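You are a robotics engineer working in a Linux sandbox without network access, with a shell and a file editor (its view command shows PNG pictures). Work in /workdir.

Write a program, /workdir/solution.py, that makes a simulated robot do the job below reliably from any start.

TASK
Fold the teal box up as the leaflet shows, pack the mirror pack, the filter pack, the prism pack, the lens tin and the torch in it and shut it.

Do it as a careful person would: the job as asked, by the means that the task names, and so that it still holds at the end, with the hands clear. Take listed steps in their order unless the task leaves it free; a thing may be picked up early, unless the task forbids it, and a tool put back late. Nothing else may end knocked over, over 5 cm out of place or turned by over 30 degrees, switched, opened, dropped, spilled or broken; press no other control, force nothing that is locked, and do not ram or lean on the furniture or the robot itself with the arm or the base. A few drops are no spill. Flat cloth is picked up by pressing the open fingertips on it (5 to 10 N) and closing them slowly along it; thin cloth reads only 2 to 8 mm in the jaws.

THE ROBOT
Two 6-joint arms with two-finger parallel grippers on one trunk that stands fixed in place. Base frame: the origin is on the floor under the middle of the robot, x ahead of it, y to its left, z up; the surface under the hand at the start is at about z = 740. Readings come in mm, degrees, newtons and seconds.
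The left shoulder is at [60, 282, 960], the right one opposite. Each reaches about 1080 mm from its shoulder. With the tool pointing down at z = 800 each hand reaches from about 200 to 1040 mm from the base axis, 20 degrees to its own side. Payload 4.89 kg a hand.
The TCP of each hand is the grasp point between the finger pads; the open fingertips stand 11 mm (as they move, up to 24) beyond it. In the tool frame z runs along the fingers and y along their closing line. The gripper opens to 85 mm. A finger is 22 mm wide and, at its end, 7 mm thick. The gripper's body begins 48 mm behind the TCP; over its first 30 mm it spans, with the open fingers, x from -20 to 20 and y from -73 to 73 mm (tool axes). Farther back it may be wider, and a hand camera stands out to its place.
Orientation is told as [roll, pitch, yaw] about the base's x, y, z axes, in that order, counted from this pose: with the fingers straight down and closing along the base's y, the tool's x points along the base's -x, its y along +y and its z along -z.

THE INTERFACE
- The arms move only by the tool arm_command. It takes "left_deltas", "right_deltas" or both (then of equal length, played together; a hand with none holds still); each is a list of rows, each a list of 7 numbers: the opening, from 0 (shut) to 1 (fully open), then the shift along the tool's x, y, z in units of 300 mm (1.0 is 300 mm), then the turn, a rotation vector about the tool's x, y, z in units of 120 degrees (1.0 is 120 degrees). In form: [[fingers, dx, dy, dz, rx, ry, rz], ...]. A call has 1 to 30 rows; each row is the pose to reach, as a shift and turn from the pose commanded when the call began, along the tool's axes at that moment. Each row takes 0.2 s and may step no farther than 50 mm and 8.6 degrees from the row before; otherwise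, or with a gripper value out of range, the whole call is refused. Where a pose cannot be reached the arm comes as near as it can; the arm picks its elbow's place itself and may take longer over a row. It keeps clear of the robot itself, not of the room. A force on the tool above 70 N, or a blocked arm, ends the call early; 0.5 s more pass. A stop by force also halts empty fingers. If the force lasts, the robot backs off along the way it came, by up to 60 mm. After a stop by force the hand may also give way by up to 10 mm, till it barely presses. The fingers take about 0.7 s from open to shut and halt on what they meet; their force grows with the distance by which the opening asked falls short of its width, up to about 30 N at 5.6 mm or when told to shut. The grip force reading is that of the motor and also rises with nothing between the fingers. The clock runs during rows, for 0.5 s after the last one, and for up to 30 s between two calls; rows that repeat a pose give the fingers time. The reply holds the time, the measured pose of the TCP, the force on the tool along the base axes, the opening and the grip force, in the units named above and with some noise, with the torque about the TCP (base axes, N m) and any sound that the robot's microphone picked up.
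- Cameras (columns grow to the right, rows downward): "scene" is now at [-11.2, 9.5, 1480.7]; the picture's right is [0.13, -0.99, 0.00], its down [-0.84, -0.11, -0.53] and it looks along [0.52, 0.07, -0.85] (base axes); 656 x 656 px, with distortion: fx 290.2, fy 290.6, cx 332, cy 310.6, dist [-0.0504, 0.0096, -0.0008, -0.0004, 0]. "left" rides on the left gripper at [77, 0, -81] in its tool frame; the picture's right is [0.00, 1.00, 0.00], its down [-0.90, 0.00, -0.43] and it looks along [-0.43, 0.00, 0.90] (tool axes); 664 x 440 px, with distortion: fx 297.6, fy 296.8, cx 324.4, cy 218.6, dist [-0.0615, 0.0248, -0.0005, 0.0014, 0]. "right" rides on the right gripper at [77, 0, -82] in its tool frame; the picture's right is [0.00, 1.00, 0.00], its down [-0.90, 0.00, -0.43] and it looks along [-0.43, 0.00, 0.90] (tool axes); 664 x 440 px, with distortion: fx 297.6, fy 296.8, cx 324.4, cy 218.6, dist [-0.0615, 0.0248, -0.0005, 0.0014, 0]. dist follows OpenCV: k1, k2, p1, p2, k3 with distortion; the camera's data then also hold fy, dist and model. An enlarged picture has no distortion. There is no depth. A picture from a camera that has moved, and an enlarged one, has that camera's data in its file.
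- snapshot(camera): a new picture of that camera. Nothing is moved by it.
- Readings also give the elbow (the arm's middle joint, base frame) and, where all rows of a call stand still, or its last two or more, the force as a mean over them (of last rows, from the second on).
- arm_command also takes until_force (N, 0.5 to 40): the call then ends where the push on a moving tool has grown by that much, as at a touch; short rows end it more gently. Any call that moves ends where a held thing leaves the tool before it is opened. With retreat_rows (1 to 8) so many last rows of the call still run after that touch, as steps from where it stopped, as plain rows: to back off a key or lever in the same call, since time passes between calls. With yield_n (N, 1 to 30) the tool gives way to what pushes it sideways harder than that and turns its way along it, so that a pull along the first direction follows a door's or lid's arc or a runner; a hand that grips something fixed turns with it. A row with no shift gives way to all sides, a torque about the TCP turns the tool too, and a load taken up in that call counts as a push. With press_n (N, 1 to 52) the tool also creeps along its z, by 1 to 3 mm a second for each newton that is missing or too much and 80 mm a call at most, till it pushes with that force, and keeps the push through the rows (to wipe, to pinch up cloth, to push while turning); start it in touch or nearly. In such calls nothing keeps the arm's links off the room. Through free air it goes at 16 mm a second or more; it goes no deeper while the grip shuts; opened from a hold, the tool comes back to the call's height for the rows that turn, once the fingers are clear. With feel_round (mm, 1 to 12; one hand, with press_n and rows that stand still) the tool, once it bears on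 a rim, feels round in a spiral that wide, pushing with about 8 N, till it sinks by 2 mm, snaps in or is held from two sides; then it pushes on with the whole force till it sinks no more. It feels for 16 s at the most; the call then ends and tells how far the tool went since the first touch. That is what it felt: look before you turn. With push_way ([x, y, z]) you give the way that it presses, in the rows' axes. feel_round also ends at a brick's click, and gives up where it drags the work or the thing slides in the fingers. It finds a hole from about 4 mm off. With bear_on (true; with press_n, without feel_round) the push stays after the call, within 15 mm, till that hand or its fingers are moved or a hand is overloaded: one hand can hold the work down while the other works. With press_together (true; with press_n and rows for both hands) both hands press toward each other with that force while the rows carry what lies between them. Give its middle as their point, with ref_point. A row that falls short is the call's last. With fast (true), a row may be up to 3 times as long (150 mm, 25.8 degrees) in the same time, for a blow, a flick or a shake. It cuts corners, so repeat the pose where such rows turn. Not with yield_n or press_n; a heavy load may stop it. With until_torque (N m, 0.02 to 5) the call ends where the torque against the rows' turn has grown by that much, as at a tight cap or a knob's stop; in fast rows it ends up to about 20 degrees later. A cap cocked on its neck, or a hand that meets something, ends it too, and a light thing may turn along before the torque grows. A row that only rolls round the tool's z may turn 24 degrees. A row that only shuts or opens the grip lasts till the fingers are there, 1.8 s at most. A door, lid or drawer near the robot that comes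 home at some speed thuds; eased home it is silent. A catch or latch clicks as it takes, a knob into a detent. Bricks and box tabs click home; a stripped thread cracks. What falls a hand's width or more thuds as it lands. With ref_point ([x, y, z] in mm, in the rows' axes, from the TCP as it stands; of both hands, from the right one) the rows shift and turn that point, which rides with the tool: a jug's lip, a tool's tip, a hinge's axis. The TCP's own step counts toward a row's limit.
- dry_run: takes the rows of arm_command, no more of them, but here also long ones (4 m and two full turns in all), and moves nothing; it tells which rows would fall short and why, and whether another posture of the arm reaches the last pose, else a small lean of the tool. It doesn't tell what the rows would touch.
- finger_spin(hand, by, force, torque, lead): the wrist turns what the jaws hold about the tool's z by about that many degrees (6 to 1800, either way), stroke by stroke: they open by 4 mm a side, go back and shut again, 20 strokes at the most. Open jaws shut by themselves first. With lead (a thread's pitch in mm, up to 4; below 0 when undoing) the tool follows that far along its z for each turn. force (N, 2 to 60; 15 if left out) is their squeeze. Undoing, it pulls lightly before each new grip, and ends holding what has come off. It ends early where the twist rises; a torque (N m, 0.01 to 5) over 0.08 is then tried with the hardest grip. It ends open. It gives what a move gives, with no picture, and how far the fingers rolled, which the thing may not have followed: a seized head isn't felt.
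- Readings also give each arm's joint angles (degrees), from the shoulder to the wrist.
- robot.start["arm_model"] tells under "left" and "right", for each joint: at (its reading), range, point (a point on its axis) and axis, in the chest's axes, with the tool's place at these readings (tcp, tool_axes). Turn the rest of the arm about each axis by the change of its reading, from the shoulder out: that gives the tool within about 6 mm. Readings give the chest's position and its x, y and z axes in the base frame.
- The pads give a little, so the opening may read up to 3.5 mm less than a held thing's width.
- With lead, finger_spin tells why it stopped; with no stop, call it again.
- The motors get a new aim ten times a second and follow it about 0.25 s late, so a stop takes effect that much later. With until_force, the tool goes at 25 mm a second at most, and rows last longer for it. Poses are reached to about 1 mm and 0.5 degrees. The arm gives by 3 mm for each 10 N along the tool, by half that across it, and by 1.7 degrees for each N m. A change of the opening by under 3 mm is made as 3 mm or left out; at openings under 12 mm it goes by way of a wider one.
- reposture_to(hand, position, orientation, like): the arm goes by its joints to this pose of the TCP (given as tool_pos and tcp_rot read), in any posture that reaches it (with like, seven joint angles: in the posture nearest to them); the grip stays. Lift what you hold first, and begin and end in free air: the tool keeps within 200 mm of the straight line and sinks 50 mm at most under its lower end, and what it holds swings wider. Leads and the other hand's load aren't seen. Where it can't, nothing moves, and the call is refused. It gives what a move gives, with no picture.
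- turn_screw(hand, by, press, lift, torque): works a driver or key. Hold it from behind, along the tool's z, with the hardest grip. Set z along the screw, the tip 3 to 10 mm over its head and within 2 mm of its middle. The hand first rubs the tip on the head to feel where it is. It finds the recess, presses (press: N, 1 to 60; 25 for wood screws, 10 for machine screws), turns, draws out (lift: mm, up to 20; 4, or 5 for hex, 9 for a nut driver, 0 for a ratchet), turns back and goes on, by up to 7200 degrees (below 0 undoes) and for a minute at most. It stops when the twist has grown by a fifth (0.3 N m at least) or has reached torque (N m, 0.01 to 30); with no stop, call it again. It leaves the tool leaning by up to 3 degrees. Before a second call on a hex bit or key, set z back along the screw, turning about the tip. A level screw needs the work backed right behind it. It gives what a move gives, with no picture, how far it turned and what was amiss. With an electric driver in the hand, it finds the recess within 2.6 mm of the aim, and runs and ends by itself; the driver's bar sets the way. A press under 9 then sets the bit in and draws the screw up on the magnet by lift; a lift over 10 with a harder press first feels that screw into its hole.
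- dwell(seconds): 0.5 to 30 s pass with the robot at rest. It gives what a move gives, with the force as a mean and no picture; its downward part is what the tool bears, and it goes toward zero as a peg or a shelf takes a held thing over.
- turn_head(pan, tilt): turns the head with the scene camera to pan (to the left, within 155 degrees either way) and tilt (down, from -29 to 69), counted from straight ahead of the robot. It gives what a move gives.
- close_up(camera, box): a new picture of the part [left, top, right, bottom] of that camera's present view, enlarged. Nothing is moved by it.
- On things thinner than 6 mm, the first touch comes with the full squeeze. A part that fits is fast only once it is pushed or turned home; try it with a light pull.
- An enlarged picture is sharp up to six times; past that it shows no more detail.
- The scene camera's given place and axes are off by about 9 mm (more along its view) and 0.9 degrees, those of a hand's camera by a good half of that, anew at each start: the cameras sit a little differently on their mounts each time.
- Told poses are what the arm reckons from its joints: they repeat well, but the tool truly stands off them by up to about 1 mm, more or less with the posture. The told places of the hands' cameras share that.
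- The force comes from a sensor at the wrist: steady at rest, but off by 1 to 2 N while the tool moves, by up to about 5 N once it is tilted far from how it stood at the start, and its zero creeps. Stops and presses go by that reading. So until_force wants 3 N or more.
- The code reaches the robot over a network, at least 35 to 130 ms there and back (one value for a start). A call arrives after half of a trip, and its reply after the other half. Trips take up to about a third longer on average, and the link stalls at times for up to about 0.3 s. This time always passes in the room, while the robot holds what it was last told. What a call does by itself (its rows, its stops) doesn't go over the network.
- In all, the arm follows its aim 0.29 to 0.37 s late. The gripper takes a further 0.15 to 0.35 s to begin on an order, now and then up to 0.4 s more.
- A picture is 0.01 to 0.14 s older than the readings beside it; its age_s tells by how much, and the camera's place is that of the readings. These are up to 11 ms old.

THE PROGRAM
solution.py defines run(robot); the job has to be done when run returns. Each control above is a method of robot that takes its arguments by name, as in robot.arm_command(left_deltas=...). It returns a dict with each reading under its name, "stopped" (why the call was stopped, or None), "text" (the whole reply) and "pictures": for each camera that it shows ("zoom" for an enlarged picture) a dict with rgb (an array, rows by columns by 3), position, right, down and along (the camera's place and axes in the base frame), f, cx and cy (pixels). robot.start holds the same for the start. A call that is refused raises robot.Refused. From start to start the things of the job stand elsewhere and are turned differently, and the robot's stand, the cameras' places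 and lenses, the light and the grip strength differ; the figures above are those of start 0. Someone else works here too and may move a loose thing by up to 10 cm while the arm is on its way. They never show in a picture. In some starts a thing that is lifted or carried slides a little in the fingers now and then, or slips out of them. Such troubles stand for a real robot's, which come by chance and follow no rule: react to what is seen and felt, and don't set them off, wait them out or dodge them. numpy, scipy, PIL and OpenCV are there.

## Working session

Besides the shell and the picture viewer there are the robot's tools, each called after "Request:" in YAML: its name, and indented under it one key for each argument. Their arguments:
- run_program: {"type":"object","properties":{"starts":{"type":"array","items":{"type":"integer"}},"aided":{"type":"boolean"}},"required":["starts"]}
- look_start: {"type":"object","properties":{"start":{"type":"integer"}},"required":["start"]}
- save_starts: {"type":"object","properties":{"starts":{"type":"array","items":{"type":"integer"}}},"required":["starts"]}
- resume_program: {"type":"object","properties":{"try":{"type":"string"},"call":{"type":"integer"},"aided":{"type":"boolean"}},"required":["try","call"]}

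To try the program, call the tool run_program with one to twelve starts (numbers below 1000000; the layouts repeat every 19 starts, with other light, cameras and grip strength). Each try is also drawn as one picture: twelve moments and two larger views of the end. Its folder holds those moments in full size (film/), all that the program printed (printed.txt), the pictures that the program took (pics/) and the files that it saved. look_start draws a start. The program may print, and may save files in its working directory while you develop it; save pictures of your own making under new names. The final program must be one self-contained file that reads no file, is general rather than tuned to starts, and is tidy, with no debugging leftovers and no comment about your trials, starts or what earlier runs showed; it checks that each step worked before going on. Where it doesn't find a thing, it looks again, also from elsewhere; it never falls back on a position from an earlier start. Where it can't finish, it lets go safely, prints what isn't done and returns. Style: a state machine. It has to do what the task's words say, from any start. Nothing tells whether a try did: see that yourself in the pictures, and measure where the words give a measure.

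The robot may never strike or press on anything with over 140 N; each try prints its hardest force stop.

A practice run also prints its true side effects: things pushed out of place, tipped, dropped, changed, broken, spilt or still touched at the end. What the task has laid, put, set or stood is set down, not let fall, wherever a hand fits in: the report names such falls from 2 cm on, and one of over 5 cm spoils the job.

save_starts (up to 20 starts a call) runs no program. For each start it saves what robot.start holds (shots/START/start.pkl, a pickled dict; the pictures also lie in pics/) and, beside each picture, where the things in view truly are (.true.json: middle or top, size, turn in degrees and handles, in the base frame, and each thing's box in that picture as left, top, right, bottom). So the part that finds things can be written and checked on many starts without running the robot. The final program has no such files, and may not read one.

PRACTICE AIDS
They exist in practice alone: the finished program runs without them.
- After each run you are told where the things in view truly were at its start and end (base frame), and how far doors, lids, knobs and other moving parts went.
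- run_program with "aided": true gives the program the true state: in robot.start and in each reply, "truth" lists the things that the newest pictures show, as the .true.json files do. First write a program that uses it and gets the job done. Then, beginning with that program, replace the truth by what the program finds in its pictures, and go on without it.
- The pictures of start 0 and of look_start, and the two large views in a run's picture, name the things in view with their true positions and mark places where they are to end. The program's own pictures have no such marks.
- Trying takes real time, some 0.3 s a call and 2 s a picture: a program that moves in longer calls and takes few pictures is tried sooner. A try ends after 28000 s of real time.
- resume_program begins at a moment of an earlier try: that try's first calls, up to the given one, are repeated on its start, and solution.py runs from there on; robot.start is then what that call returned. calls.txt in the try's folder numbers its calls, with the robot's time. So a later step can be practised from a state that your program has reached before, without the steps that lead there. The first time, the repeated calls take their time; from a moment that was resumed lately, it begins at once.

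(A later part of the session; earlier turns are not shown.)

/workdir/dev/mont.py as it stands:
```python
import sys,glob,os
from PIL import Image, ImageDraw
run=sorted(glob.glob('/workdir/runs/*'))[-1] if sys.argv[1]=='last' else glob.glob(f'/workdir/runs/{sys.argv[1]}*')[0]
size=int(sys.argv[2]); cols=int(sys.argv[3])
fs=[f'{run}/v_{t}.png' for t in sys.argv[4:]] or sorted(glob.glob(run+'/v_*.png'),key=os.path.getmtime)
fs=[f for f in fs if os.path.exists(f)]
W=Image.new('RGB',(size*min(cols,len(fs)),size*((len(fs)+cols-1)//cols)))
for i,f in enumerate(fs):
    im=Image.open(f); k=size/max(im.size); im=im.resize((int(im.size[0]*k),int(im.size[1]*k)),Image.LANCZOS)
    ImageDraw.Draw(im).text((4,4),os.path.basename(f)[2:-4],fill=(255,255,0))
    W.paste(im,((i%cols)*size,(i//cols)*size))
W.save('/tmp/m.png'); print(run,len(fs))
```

```bash
cd /workdir; cut -c1-200 $(ls -d runs/* | tail -1)/log.txt; python3 dev/mont.py last 380 5; tail -4 $(ls -d runs/* | tail -1)/calls.txt | tr '\n' ';'
```

```text
[518. 291. 740.] 0.15569352013741877 back wall -0, front wall 89, inner wall 90, left back ear 85, left lid wing 0, left side 89, lid 0, right back ear 87, right front ear 90, right side 89, wall top 
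hold t=367.1  | l 369.0,-1.3,101.6 F -0.2,0.7,0.3 g85.2 | r -56.0,-29.8,19.3 F -0.2,-1.5,32.2
push t=372.1 back wall=-0.3 | l 366.2,-0.6,-10.4 F 9.3,1.7,0.2 g85.2 | r -56.2,-29.7,19.2 F -0.8,-1.5,31.9
A up t=373.8 back wall=0.3 | l 365.9,0.3,-7.0 F 8.3,2.0,0.2 g85.2 | r -56.3,-29.7,19.2 F -1.4,-1.4,32.3
B in t=376.3 back wall=0.2 | l 366.0,-0.3,-7.3 F 8.8,-0.4,0.7 g85.2 | r -56.5,-29.7,19.2 F -1.6,-1.1,31.9
both t=378.6 back wall=0.3 | l 362.9,-0.5,-9.8 F 10.1,1.1,0.4 g84.8 | r -56.9,-29.8,19.3 F -2.3,-1.7,32.2
arc20 bw=6 l=16 llw=0 rlw=0 lbe=85 rbe=87 ls=89 rs=89 | tip 347.4,-0.7,66.4 F 9.2,1.0,2.8 g 85.2 0.4
arc60 bw=14 l=53 llw=0 rlw=0 lbe=85 rbe=87 ls=89 rs=89 | tip 231.4,-0.8,192.5 F 0.4,0.2,-0.3 g 84.8 0.1
arc90 bw=-0 l=13 llw=0 rlw=0 lbe=85 rbe=87 ls=89 rs=89 | tip 102.8,-0.4,227.1 F 0.8,0.3,0.1 g 85.2 0.0
top bw=-0 l=13 llw=0 rlw=0 lbe=85 rbe=87 ls=89 rs=89 | tip -22.6,0.2,186.2 F 0.2,-0.0,0.1 g 85.2 0.0
LOOK lidtop back wall -0, front wall 90, inner wall 90, left back ear 85, left side 89, lid 13, right back ear 87, right front ear 90, right lid wing 0, right side 89, wall top 89 | box [517.0, 292.0,
free bw=-0 l=13 lf=1 lbe=85 rbe=87 ls=89 rs=89 | tip 221.5,-1.0,287.3 F -0.2,-0.4,0.1 g 85.2 0.1
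LOOK rest back wall -0, front wall 90, inner wall 90, left back ear 85, left side 89, lid 13, lid flap 1, right back ear 87, right front ear 90, right side 89, wall top 89 | box [518.0, 292.0, 742.0] 
  SHORT left 198.9 left hand out of reach, approached as far as the arm can: row 9 (row 9: joint 3 at its end (1 is at the shoulder); short by 5.0 mm and 2.0 degrees)
  SHORT left 198.6 
  SHORT left 160.2 
near bw=-0 lf=1 llw=0 lbe=85 rbe=87 ls=89 rs=89 | tip 278.4,72.6,189.3 F 0.4,2.2,-1.2 g 68.0 0.0
  SHORT left 161.2 
pinch bw=-0 lf=1 llw=0 lbe=85 rbe=87 ls=89 rs=89 | tip 278.4,72.6,190.3 F 0.5,2.0,-1.8 g 0.0 23.9
  SHORT left 153.1 
roll60 bw=-0 lf=1 llw=0 lbe=85 rbe=87 ls=89 rs=89 | tip 275.6,51.7,200.0 F -0.5,1.6,-0.2 g 0.0 23.8
  SHORT left 147.6 
roll100 bw=-0 l=13 lf=1 lbe=85 rbe=87 ls=89 rs=89 | tip 282.8,36.8,196.9 F -1.2,2.2,1.6 g 0.0 24.5
  SHORT left 149.5 left hand out of reach, approached as far as the arm can: row 1 (row 1: joint 3 at its end (1 is at the shoulder); short by 3.0 mm and 4.0 degrees)
  TEXT left hand out of reach, approached as far as the arm can: row 1 (row 1: joint 3 at its end (1 is at the shoulder); short by 3.0 mm and 4.0 degrees)
roll130 bw=-0 l=13 lf=1 lbe=85 rbe=87 ls=89 rs=89 | tip 283.6,35.8,196.4 F -1.5,1.7,1.7 g 0.0 24.5
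LOOK leftwing back wall -0, front wall 90, inner wall 90, left back ear 85, left side 89, lid 13, lid flap 1, right back ear 87, right front ear 90, right side 89, wall top 89 | box [518.0, 292.0, 742
  SHORT left 148.0 
  SHORT left 147.4 
  SHORT left 170.6 
free bw=-0 lf=1 llw=0 lbe=85 rbe=87 ls=89 rs=89 | tip 295.7,72.5,274.9 F -0.2,1.1,-0.4 g 30.0 0.1
  SHORT left 132.8 
  SHORT left 131.0 
  STOP stopped in row 4 (left hand): the force on the tool passed its limit at 92 N (the readings are from after the 
  SHORT left 76.0 left hand out of reach, approached as far as the arm can: row 1 (row 1: the arm would meet the robot's body; short by 4.0 mm and 0.0 degrees) / stops so far: 1, the hardest at 92 N
  TEXT left hand out of reach, approached as far as the arm can: row 1 (row 1: the arm would meet the robot's body; short by 4.0 mm and 0.0 degrees) / stops so far: 1, the hardest at 92 N
  SHORT left 72.6 stops so far: 1, the hardest at 92 N
  TEXT stops so far: 1, the hardest at 92 N
  SHORT left 72.0 stops so far: 1, the hardest at 92 N
  TEXT stops so far: 1, the hardest at 92 N
hold t=454.3  | l -23.4,-29.7,35.8 F -0.9,-5.0,33.0 | r -23.6,-199.8,200.5 F 0.0,0.3,-0.7 g68.4
  SHORT right 297.2 right hand out of reach, approached as far as the arm can: row 8 (row 8: joint 3 at its end (1 is at the shoulder); short by 27.0 mm and 5.0 degrees) / stops so far: 1, the hardest
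  SHORT right 334.3 right hand out of reach, approached as far as the arm can: row 1 (row 1: joint 3 at its end (1 is at the shoulder); short by 24.0 mm and 0.0 degrees) / stops so far: 1, the hardest
  TEXT right hand out of reach, approached as far as the arm can: row 1 (row 1: joint 3 at its end (1 is at the shoulder); short by 24.0 mm and 0.0 degrees) / stops so far: 1, the hardest at 92 N
  SHORT right 285.3 stops so far: 1, the hardest at 92 N
  TEXT stops so far: 1, the hardest at 92 N
near bw=-2 l=16 rlw=0 lbe=85 rbe=87 ls=90 rs=92 | tip 78.7,-171.7,229.2 F -0.1,0.3,-0.7 g 68.4 0.0
  SHORT right 285.6 stops so far: 1, the hardest at 92 N
  TEXT stops so far: 1, the hardest at 92 N
pinch bw=-2 l=16 rlw=0 lbe=85 rbe=87 ls=90 rs=92 | tip 78.7,-172.1,229.5 F -0.1,0.1,-0.7 g 0.0 21.8
  SHORT right 285.0 stops so far: 1, the hardest at 92 N
  TEXT stops so far: 1, the hardest at 92 N
roll60 bw=-2 l=16 rlw=0 lbe=85 rbe=87 ls=90 rs=92 | tip 59.4,-158.4,233.7 F -0.0,-0.2,-0.8 g 0.0 22.1
  SHORT right 283.0 stops so far: 1, the hardest at 92 N
  TEXT stops so far: 1, the hardest at 92 N
roll100 bw=-2 l=16 rlw=0 lbe=85 rbe=87 ls=90 rs=92 | tip 55.5,-143.5,229.0 F 0.7,-0.2,-1.0 g 0.0 21.8
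  SHORT right 287.5 right hand out of reach, approached as far as the arm can: row 2 (row 2: joint 3 at its end (1 is at the shoulder); short by 4.0 mm and 5.0 degrees) / stops so far: 1, the hardest 
  TEXT right hand out of reach, approached as far as the arm can: row 2 (row 2: joint 3 at its end (1 is at the shoulder); short by 4.0 mm and 5.0 degrees) / stops so far: 1, the hardest at 92 N
roll130 bw=-2 l=16 rlw=0 lbe=85 rbe=87 ls=90 rs=92 | tip 56.5,-140.9,227.4 F 0.7,-0.3,-1.8 g 0.0 21.9
LOOK rightwing back wall -2, front wall 89, inner wall 84, left back ear 85, left side 90, lid 16, right back ear 87, right front ear 90, right lid wing 0, right side 92, wall top 95 | box [510.0, 323
  SHORT right 285.2 stops so far: 1, the hardest at 92 N
  TEXT stops so far: 1, the hardest at 92 N
  SHORT right 285.0 stops so far: 1, the hardest at 92 N
  TEXT stops so far: 1, the hardest at 92 N
  SHORT right 337.6 stops so far: 1, the hardest at 92 N
  TEXT stops so far: 1, the hardest at 92 N
free bw=-2 l=16 rlw=0 lbe=85 rbe=87 ls=90 rs=92 | tip 63.0,-151.1,312.7 F 0.3,0.1,-1.0 g 30.0 0.1
  SHORT left 74.9 stops so far: 1, the hardest at 92 N
  SHORT right 239.4 stops so far: 1, the hardest at 92 N
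  TEXT stops so far: 1, the hardest at 92 N
LOOK end back wall -2, front wall 89, inner wall 84, left back ear 85, left lid wing 0, left side 90, right back ear 87, right front ear 90, right side 92, wall top 95 | box [517.0, 323.0, 742.0] -91.
/workdir/runs/023_start0 5
182 483.2 s arm_command;183 484.4 s arm_command;184 488.3 s arm_command;185 488.4 s close_up;
```

View /tmp/m.png

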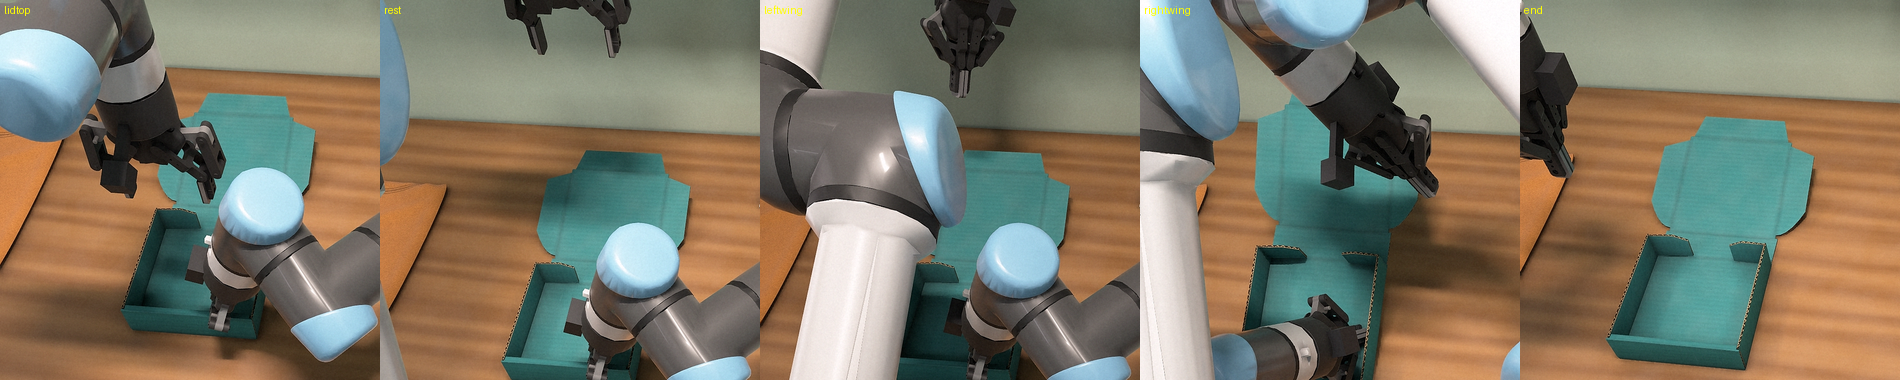

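```bash
cd /workdir; ls runs | tail -5; cat dev/lib0.py
```

```text
019_start0
020_start0
021_start0
022_start0
023_start0
import numpy as np, time
from scipy.spatial.transform import Rotation as Rot
from PIL import Image
LOG=open('log.txt','w')
def print(*a): LOG.write(' '.join(str(x) for x in a)+'\n'); LOG.flush()
np.set_printoptions(precision=1,suppress=True,linewidth=200)
R0=np.diag([-1.,1.,-1.])
def rz(d): return Rot.from_euler('z',d,degrees=True).as_matrix()
def ry(d): return Rot.from_euler('y',d,degrees=True).as_matrix()
def rx(d): return Rot.from_euler('x',d,degrees=True).as_matrix()
def from_rpy(r): return Rot.from_euler('xyz',r,degrees=True).as_matrix()@R0
def to_rpy(R): return Rot.from_matrix(R@R0.T).as_euler('xyz',degrees=True)
def V(*a): return np.array(a,float)
def proj(c,P):
    P=np.asarray(P,float); v=P-np.array(c['position'])
    z=v@np.array(c['along']); x=v@np.array(c['right'])/z; y=v@np.array(c['down'])/z
    if 'dist' in c:
        k1,k2,p1,p2,k3=c['dist']; r2=x*x+y*y; g=1+k1*r2+k2*r2*r2+k3*r2**3
        x,y=x*g+2*p1*x*y+p2*(r2+2*x*x), y*g+p1*(r2+2*y*y)+2*p2*x*y
    return np.stack([c['f']*x+c['cx'],c.get('fy',c['f'])*y+c['cy']],-1)
TIP=24.
class Bot:
    """poses are those of the shut fingertips' end (TCP + 24 along z)"""
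    def __init__(s,robot):
        s.r=robot; s.last=robot.start; s.p={}; s.R={}; s.g={}; s.truth={}; s.n=0
        s.scene=None
        for h in ('left','right'):
            s.sync(h); s.g[h]=min(1,s.last[h+'_opening']/85) if s.last[h+'_opening']>1 else 0
        s.note(robot.start)
    def note(s,r):
        if 'left_tool_pos' in r: s.last=r
        for t in r.get('truth') or []: s.truth[t['name']]=t
        return r
    def meas(s,h):
        R=from_rpy(s.last[h+'_tcp_rot']); return V(*s.last[h+'_tool_pos'])+R[:,2]*TIP,R
    def sync(s,h): s.p[h],s.R[h]=s.meas(h)
    def force(s,h): return V(*s.last[h+'_wrist_force'])
    def go(s,step=40,turn=8,hold=0,**kw):
        ways={h:kw.pop(h) for h in ('left','right') if h in kw}
        ways={h:(w if isinstance(w,list) else [w]) for h,w in ways.items()}
        n=max(len(w) for w in ways.values())
        cur={h:(s.p[h],s.R[h],s.g[h]) for h in ways}; rows={h:[] for h in ways}
        for i in range(n):
            nxt={}; k=1
            for h,w in ways.items():
                t=list(w[min(i,len(w)-1)])+[None,None]
                p,R,g=[cur[h][j] if t[j] is None else t[j] for j in range(3)]
                nxt[h]=(np.asarray(p,float),R,g)
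                a=np.degrees(Rot.from_matrix(cur[h][1].T@R).magnitude())
                d=np.linalg.norm(p-cur[h][0])
                k=max(k,int(np.ceil(d/step-1e-6)),int(np.ceil(a/turn-1e-6)))
            for h in ways:
                rv=Rot.from_matrix(cur[h][1].T@nxt[h][1]).as_rotvec()
                for j in range(1,k+1):
                    f=j/k
                    rows[h].append((cur[h][0]+(nxt[h][0]-cur[h][0])*f,cur[h][1]@Rot.from_rotvec(rv*f).as_matrix(),nxt[h][2]))
            cur=nxt
        for h in ways: rows[h]+=[rows[h][-1]]*hold
        N=len(next(iter(rows.values()))); i=0
        while i<N:
            j=min(N,i+(20 if turn else 30)); args=dict(kw)
            for h in ways:
                p0=s.p[h]-s.R[h][:,2]*TIP; R=s.R[h]
                args[h+'_deltas']=[[float(g),*map(float,R.T@(p-Q[:,2]*TIP-p0)/300),*map(float,np.degrees(Rot.from_matrix(R.T@Q).as_rotvec())/120)] for p,Q,g in rows[h][i:j]]
            r=s.note(s.r.arm_command(**args)); s.n+=1
            for h in ways: s.p[h],s.R[h],s.g[h]=rows[h][j-1]
            if r['stopped']:
                print('  STOP',r['stopped'][:110])
                for h in ways: s.sync(h)
                return r
            for h in ways:
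                e=np.linalg.norm(s.meas(h)[0]-s.p[h])
                if e>6+0.6*np.linalg.norm(s.force(h)): print('  SHORT',h,round(e,1),extra(r))
            i=j
        x=extra(r)
        if x: print('  TEXT',x)
        return r
    def frame(s,c=None,a=None):
        if c is None:
            t=s.truth['teal box']; c=V(*t['centre'][:2],740); a=t['yaw']+90
            F={x['name'][9:]:x for x in s.last.get('truth',[])}; est=[]
            for n,m,off in (('back wall','front wall',0),('left side','right side',-90)):
                if n in F and m in F: d=V(*F[n]['pivot'])-V(*F[m]['pivot']); est.append(np.degrees(np.arctan2(d[1],d[0]))+off)
            if est: a+=np.clip((np.mean([(e-a+180)%360-180 for e in est])),-0.5,0.5)
        s.c=c; s.a=a; s.B=rz(a)
    def P(s,u,v,w): return s.c+s.B@V(u,v,w)
    def O(s,yaw=0,lean=0,toward=0):
        """tool turned by yaw in the box frame, its body leaning by lean toward the box-frame heading toward"""
        return s.B@rz(toward)@ry(lean)@rz(-toward)@rz(yaw)@R0
    def ang(s,*names):
        d={t['name'][9:]:t['now'] for t in s.last.get('truth',[]) if 'now' in t}
        return ' '.join(f'{n}={d.get(n)}' for n in names)
    def show(s,tag='',*names):
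        o=f'{tag} t={s.last["t"]:.1f} '+s.ang(*names)
        for h in ('left','right'):
            o+=f' | {h[0]} '+fm(s.B.T@(s.meas(h)[0]-s.c))+' F '+fm(s.B.T@s.force(h))+(f' g{s.last[h+"_opening"]}' if s.g[h] or s.last[h+"_opening"] else '')
        print(o)
    def angles(s,r):
        b=[t for t in r.get('truth',[]) if t['name']=='teal box']
        return ', '.join(f"{t['name'][9:]} {t['now']:.0f}" for t in sorted(r.get('truth',[]),key=lambda t:t['name']) if 'now' in t)+(f" | box {b[0]['centre']} {b[0]['yaw']} tilt {b[0]['tilt']}" if b else '')
    def look(s,tag,at=(0,0,20),half=160):
        if s.scene is None:
            s.scene=s.r.start['pictures']['scene'] if 'scene' in s.r.start.get('pictures',{}) else s.r.snapshot(camera='scene')['pictures']['scene']
        P=s.P(*at); q=proj(s.scene,P); d=half*s.scene['f']/((P-s.scene['position'])@s.scene['along'])
        r=s.note(s.r.close_up(camera='scene',box=[int(q[0]-d),int(q[1]-d),int(q[0]+d),int(q[1]+d)]))
        Image.fromarray(r['pictures']['zoom']['rgb']).save(f'v_{tag}.png')
        print('LOOK',tag,s.angles(r))
    def snap(s,cam,tag):
        r=s.note(s.r.snapshot(camera=cam)); Image.fromarray(r['pictures'][cam]['rgb']).save(f'v_{tag}.png')
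        print('SNAP',tag,s.angles(r)); return r['pictures'][cam]
KEYS=('t:','left_','right_','chest','head pan','left joints allow','right joints allow')
def extra(r): return ' / '.join(l for l in r['text'].split('\n') if l.strip() and not l.startswith(KEYS))
def fm(v): return ','.join(f'{x:.1f}' for x in v)
def cs(a): return np.cos(np.radians(a)),np.sin(np.radians(a))
def now(b,n): return b.truth['teal box '+n]['now']
OTHER={'left':'right','right':'left'}
def servo(b,h,f0,want,axes=(1,1,1),n=4,c=0.33,tol=2.0,lim=14):
    """shift the command until the force on the tool (less f0) is want (base axes)"""
    for k in range(n):
        e=(b.force(h)-f0-want)*np.array(axes)
        if np.linalg.norm(e)<tol: break
        d=e*c; d*=min(1,lim/np.linalg.norm(d))
        b.go(step=3,hold=1,**{h:(b.p[h]+d,)})
def hold(b,h,u,v,R,N=40,top=2.8):
    low=11*abs(R[2,0])+6.5*abs(R[2,1])
    b.go(hold=2,**{h:(b.P(u,v,top+low+12),R,0)}); f0=b.force(h)
    b.go(step=4,hold=1,**{h:(b.P(u,v,top+low-N*0.25),)})
    servo(b,h,f0,V(0,0,N),axes=(0.6,0.6,1),tol=3); b.show('hold')
def up(b,h,d=60):
    for k in range(2):
        z=b.meas(h)[0][2]+d if k==0 else z
        r=b.go(step=15,**{h:(V(b.p[h][0],b.p[h][1],z),)})
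        if not r['stopped']: break
def short(o): return 57*(0.995-np.sqrt(1-(o/114-0.101)**2))
def lift(b,h,hinge,out,L,cam,N,name,rise=6.):
    """hinge: (u,v) on the crease; out: unit (u,v) toward the free edge; returns pose maker"""
    H=b.P(hinge[0],hinge[1],0); o=b.B@V(out[0],out[1],0); Z=V(0,0,1); e=np.cross(Z,o)
    x=o*cam; R=np.column_stack([x,np.cross(-Z,x),-Z]); W=92.
    def pose(ar,az,br=None,bz=None):
        if br is None: br,bz=ar,az
        y=e*W+o*(ar-br)+Z*(az-bz); y/=np.linalg.norm(y)
        xx=np.cross(y,Z); xx/=np.linalg.norm(xx); xx*=np.sign(xx@x); y*=np.sign(y@R[:,1])
        Q=np.column_stack([xx,y,np.cross(xx,y)])
        return (H+o*((ar+br)/2+11)+Z*((az+bz)/2)+Q[:,2]*short(85),Q,1)
    b.go(**{h:pose(L+7,15)})
    b.go(step=4,hold=1,**{h:pose(L+5,-0.4,L+12,0.8)}); f0=b.force(h)
    p=N*0.4
    b.go(step=2,hold=1,**{h:pose(L-p,-0.4,L+4,0.8)}); b.show('push',name)
    b.go(step=1,hold=1,**{h:pose(L-p,rise,L+4,0.5)}); b.show('A up',name)
    b.go(step=1,turn=1.5,hold=1,**{h:[pose(L-p,rise,L-p,0.5),pose(L+4,rise,L-p,0.5)]}); b.show('B in',name)
    b.go(step=1,turn=1.5,hold=1,**{h:[pose(L+4,0.5,L-p,0.5),pose(L-p,0.5)]}); b.show('both',name)
    return pose,p
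def unit(v): return v/np.linalg.norm(v)
def frame_of(b,x,z):
    z=unit(b.B@z); x=b.B@x; x=unit(x-z*(x@z)); return np.column_stack([x,np.cross(z,x),z])
def side(b,h,sg,top=134,wait=10):
    S=h+' side'
    pose,p=lift(b,h,(0,86.5*sg),(0,sg),48.3,1,12,S)
    def at(a,r=40):
        c,s=cs(a); return pose(r*c+1.4*s,1.4+r*s-1.4*c)
    b.go(step=4,**{h:[pose((48.3-p)*cs(a)[0],(48.3-p)*cs(a)[1]-5.5) for a in range(10,51,5)]+[pose(12,30)]})
    b.go(step=6,hold=1,**{h:[at(x) for x in list(range(90,top,8))+[top]]}); b.show('over',S,h+' front ear')
    if wait: b.note(b.r.dwell(seconds=wait))
    b.go(step=12,hold=1,**{h:[at(x) for x in range(top,89,-10)]+[pose(15,38),pose(30,42)]}); print('   free',b.ang(S,h+' front ear',h+' back ear'))
    b.go(**{h:pose(30,90)})
def ear(b,h,sg,end,th,psi,wait=0,r=44,s0=18):
    name=h+(' back' if end>0 else ' front')+' ear'
    c,s=cs(th); A=V(0,sg*c,s); n=V(0,-sg*s,c); e=V(end,0,0); O=V(end*88,sg*86.5,1.4)+A*s0
    R=frame_of(b,-n,-A)
    def at(a,r=r): c,s=cs(a); return (b.P(*(O+r*(e*c+n*s))),R,0)
    b.go(**{h:(at(-28)[0]+V(0,0,60),R,0)},hold=1); b.go(**{h:at(-28)})
    b.go(step=8,hold=1,**{h:[at(a) for a in list(range(-20,psi-18,10))+[psi-18]]}); b.show('ear',name,h+' side')
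    if wait: b.note(b.r.dwell(seconds=wait))
    b.go(step=15,hold=1,**{h:[at(a) for a in range(psi-18,50,-15)]+[(at(55)[0]+V(0,0,60),)]}); print('   free',b.ang(name,h+' side'))
```

```bash
cd /workdir; cat dev/lib1.py; echo ------; cat dev/e8.py; echo -----; cat dev/e9.py; echo ----; cat dev/mont.py
```

```text
SG={'left':1,'right':-1}
def wrap(a): return (a+180)%360-180
def bearing(h,p):
    dx,dy=p[0]-60,p[1]-420*SG[h]
    return np.degrees(np.arctan2(dy,dx)+SG[h]*np.arcsin(min(1,133/np.hypot(dx,dy))))
def yaw_of(R):
    Q=R@R0.T; return np.degrees(np.arctan2(Q[1,0]-Q[0,1],Q[0,0]+Q[1,1]))
def route(b,h,p,R,g,z):
    p0,R0_=b.p[h],b.R[h]; y0=bearing(h,p0)+wrap(yaw_of(R0_)-bearing(h,p0)); y1=bearing(h,p)+wrap(yaw_of(R)-bearing(h,p))
    z0=max(z,p0[2]); z1=max(z,p[2]); a=V(p0[0],p0[1],z0); c=V(p[0],p[1],z1)
    T0=rz(-y0)@R0_; T1=rz(-y1)@R
    Tm=T0@Rot.from_rotvec(Rot.from_matrix(T0.T@T1).as_rotvec()/2).as_matrix()
    return [(a,R0_,None),((a+c)/2,rz((y0+y1)/2)@Tm,g),(c,R,g),(p,R,g)]
def travel(b,z=100,**t):
    return b.go(**{h:route(b,h,*w,740+z) for h,w in t.items()})
def press(b,h,u,v,yaw,lean,toward,N=30):
    R=b.O(yaw,lean,toward); hold(b,h,u,v,R,N)
def flapup(b,h,hinge,out,L,name,top,wait=10,N=12,r=None):
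    r=r or L-8
    pose,p=lift(b,h,hinge,out,L,1,N,name)
    def at(a): c,s=cs(a); return pose(r*c+1.4*s,1.4+r*s-1.4*c)
    b.go(step=4,**{h:[pose((L-p)*cs(a)[0],(L-p)*cs(a)[1]-5.5) for a in range(10,51,5)]+[pose(L/4,L*0.62)]})
    b.go(step=6,hold=1,**{h:[at(x) for x in list(range(90,top,8))+[top]]}); b.show('over',name); print(b.angles(b.last))
    if wait: b.note(b.r.dwell(seconds=wait))
    b.go(step=12,**{h:[at(x) for x in range(top,89,-10)]+[pose(15,L-10),pose(30,L-6),pose(30,90)]}); print('   free',b.angles(b.last))
def carry(b,h,sg,c1,a1,u=40):
    R=b.O(0); travel(b,**{h:(b.P(u,88*sg,80),R,0.5)})
    b.go(**{h:(b.P(u,87*sg,18),)},step=20); b.go(**{h:(None,None,0)},hold=1); b.show('pinch',h+' side')
    c0,a0=b.c.copy(),b.a; n=8
    way=[(c0+(c1-c0)*i/n+rz(a0+(a1-a0)*i/n)@V(u,87*sg,20),rz(a0+(a1-a0)*i/n)@R0) for i in range(n+1)]
    b.go(step=20,turn=5,**{h:way+[(way[-1][0]-V(0,0,2),)]}); b.show('carried',h+' side')
    b.go(**{h:(None,None,0.5)},hold=1); up(b,h,80); b.frame(); print(b.c,b.a,b.angles(b.last))
def earfold(b,h,sg,end,psi,wait=10,r=42,w=15):
    name=h+(' back' if end>0 else ' front')+' ear'
    e=V(end,0,0); n=V(0,-sg,0); O=V(end*88,sg*87.5,w)
    def d(a): c,s=cs(a); return e*c+n*s
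    push=d(psi+90); R=frame_of(b,-push,V(0,0,-1)+push*0.09)
    def at(a):
        m=b.B@d(a+90); half=11*abs(R[:,0]@m)+13*abs(R[:,1]@m)+1.4
        return (b.P(*(O+r*d(a)-half*d(a+90))),R,0)
    s=at(-40); travel(b,z=70,**{h:s})
    b.go(step=10,hold=1,**{h:[at(a) for a in list(range(-24,psi,12))+[psi]]}); b.show('ear',name,h+' side')
    if wait: b.note(b.r.dwell(seconds=wait))
    b.go(step=15,**{h:[at(a) for a in range(psi,60,-15)]+[at(62),(at(62)[0]+V(0,0,55),)]}); print('   free',b.ang(name,h+' side'))
FR=('front wall','wall top','inner wall','left front ear','right front ear','left side','right side')
def st(b,tag,h,names=FR):
    d={t['name'][9:]:t['now'] for t in b.last.get('truth',[]) if 'now' in t}
    print(tag,' '.join(f"{''.join(w[0] for w in n.split())}={d[n]:.0f}" for n in names if n in d),'| tip',fm(b.B.T@(b.meas(h)[0]-b.c)),'F',fm(b.B.T@b.force(h)),'g',b.last[h+'_opening'],b.last[h+'_finger_force'])
def front(b,h):
    L=106.
    pose,p=lift(b,h,(-91.5,0),(-1,0),L,1,9,'front wall')
    def arc(a): c,s=cs(a); return pose((L-p)*c+1.4*s,(L-p)*s-6-a/12)
    for A in ((6,10,14,18,22),(28,34,40,50,60),(70,80,90)):
        b.go(step=6,hold=1,**{h:[arc(a) for a in A]}); st(b,f'arc{A[-1]}',h)
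    return pose
def begin(robot,lift=()):
    b=Bot(robot)
    for h in lift:
        b.go(step=15,**{h:(b.p[h]+V(0,0,30),)}); b.sync(h)
    b.frame(); print(b.c,b.a,b.angles(b.last)); return b
def jaw(b,up_,w,o,v=-10):
    """inner pad face at u=up_, tips at height w, opening o"""
    return (b.P(up_-o/2,v,w-short(o)),b.O(90),o/85)
LD=('back wall','lid','lid flap','left lid wing','right lid wing','left back ear','right back ear','left side','right side')
def backwall(b,h,lam=40):
    L=260.5
    pose,p=lift(b,h,(91.5,0),(1,0),L,-1,8,'back wall')
    def arc(a): c,s=cs(a); return pose((L-p)*c+1.4*s,(L-p)*s-7-min(a,40)/4)
    for A in ((4,6,9,12,15,20),(25,30,35,40,50,60),(70,80,90)):
        b.go(step=12,hold=1,**{h:[arc(a) for a in A]}); st(b,f'arc{A[-1]}',h,LD)
    def top(a): c,s=cs(a); return pose(-195*s+1.4*c,49.5+195*c+1.4*s)
    b.go(step=15,hold=1,**{h:[top(a) for a in range(0,lam+1,10)]}); st(b,'top',h,LD)
    b.note(b.r.dwell(seconds=10)); b.look('lidtop',(50,0,100),250)
    b.go(step=25,**{h:[top(a) for a in range(lam,-1,-10)]+[pose(60,250),pose(100,250),pose(120,300)]}); st(b,'free',h,LD)
def lidframe(be,la):
    c,s=cs(be); H=V(91.5+48.1*c,0,1.4+48.1*s); c,s=cs(be+la); return H,V(c,0,s),V(-s,0,c)
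def wingpose(b,sg,be,la,th,g,back=0,ga=30):
    H,l,m=lidframe(be,la); c,s=cs(th); d=V(0,sg*c,0)+m*s; c,s=cs(ga); a=l*c+d*s
    return (b.P(*(H+l*140+V(0,82*sg,0)+d*24+a*back)),frame_of(b,d,-a),g)
def wing(b,h,top,wait=10):
    sg=SG[h]; be,la=now(b,'back wall'),now(b,'lid')
    travel(b,z=300,**{h:wingpose(b,sg,be,la,0,0.8,70)}); b.go(step=20,**{h:wingpose(b,sg,be,la,0,0.8)}); st(b,'near',h,LD)
    b.go(hold=1,**{h:(None,None,0)}); st(b,'pinch',h,LD)
    for A in ((20,40,60),(80,100),(115,top)):
        b.go(hold=1,**{h:[wingpose(b,sg,be,la,t,0) for t in A]}); st(b,f'roll{A[-1]}',h,LD)
    b.note(b.r.dwell(seconds=wait)); b.look(h+'wing',(100,0,150),250)
    b.go(**{h:[wingpose(b,sg,be,la,t,0) for t in (110,90,0.6*top)]}); b.go(hold=1,**{h:(None,None,0.35)})
    b.go(**{h:wingpose(b,sg,be,la,0.6*top,0.35,80)}); st(b,'free',h,LD)
------
def run(robot):
    b=Bot(robot); b.frame()
    travel(b,left=(b.P(0,160,100),b.O(-90),1),right=(b.P(0,-30,100),b.O(90,20,-90),0))
    press(b,'right',0,-30,90,20,-90); flapup(b,'left',(0,86.5),(0,1),48.3,'left side',152)
    travel(b,right=(b.P(0,-200,150),b.O(90),1)); b.frame()
    carry(b,'left',1,V(515,290,740),0)
    travel(b,right=(b.P(0,-160,100),b.O(90),1),left=(b.P(0,30,100),b.O(-90,20,90),0))
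    press(b,'left',0,30,-90,20,90); flapup(b,'right',(0,-86.5),(0,-1),48.3,'right side',152)
    b.frame()
    earfold(b,'right',-1,-1,137); earfold(b,'right',-1,1,145)
    travel(b,left=(b.P(0,160,100),b.O(-90),0),right=(b.P(0,-30,100),b.O(90,20,-90),0))
    press(b,'right',0,-30,90,20,-90,15)
    earfold(b,'left',1,1,145); earfold(b,'left',1,-1,137)
    travel(b,left=(b.P(30,30,100),b.O(-90,20,90),0),right=(b.P(-215,0,100),b.O(0),1))
    b.frame(); press(b,'left',30,30,-90,20,90); print('calls',b.n)
    b.look('ears',half=200)
    pose=front(b,'right'); b.look('up',half=200)
    for g in (20,45,70,90):
        c,s=cs(g); b.go(step=6,hold=1,right=pose(-44*s+1.4*c,49.2+44*c+1.4*s)); st(b,f'top{g}','right')
    b.note(robot.dwell(seconds=10)); b.look('over',half=200)
    up(b,'right',70); st(b,'free','right')
    b.look('end',half=200)
-----
def run(robot):
    b=begin(robot)
    travel(b,left=(b.P(370,0,100),b.O(0),1),right=(b.P(-55,-30,100),b.O(90,25,-120),0))
    press(b,'right',-55,-30,90,25,-120)
    backwall(b,'left'); b.look('rest',(100,0,150),250)
    wing(b,'left',130)
    travel(b,z=120,right=(b.P(-20,-200,200),b.O(90),0.8),left=(b.P(-20,160,200),b.O(-90),0))
    travel(b,z=120,left=(b.P(-55,30,100),b.O(-90,25,120),0)); b.frame()
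    press(b,'left',-55,30,-90,25,120)
    wing(b,'right',130)
    travel(b,z=120,right=(b.P(-20,-250,200),b.O(90),0.8),left=(b.P(-20,200,200),b.O(-90),0))
    b.look('end',(100,0,100),250)
----
import sys,glob,os
from PIL import Image, ImageDraw
run=sorted(glob.glob('/workdir/runs/*'))[-1] if sys.argv[1]=='last' else glob.glob(f'/workdir/runs/{sys.argv[1]}*')[0]
size=int(sys.argv[2]); cols=int(sys.argv[3])
fs=[f'{run}/v_{t}.png' for t in sys.argv[4:]] or sorted(glob.glob(run+'/v_*.png'),key=os.path.getmtime)
fs=[f for f in fs if os.path.exists(f)]
W=Image.new('RGB',(size*min(cols,len(fs)),size*((len(fs)+cols-1)//cols)))
for i,f in enumerate(fs):
    im=Image.open(f); k=size/max(im.size); im=im.resize((int(im.size[0]*k),int(im.size[1]*k)),Image.LANCZOS)
    ImageDraw.Draw(im).text((4,4),os.path.basename(f)[2:-4],fill=(255,255,0))
    W.paste(im,((i%cols)*size,(i//cols)*size))
W.save('/tmp/m.png'); print(run,len(fs))
```

```bash
cd /workdir; ls; ls runs/022_start0 runs/023_start0; ls runs/*/v_*leaf* /tmp/*.png 2>/dev/null | head -40
```

```text
dev
pics
runs
shots
solution.py
start0
runs/022_start0:
calls.txt
film
film.png
log.txt
pics
printed.txt
solution.py
v_end.png
v_in.png

runs/023_start0:
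calls.txt
film
film.png
log.txt
pics
printed.txt
solution.py
v_end.png
v_leftwing.png
v_lidtop.png
v_rest.png
v_rightwing.png
/tmp/m.png
/tmp/m0.png
/tmp/m1.png
/tmp/m2.png
/tmp/m3.png
/tmp/r.png
```

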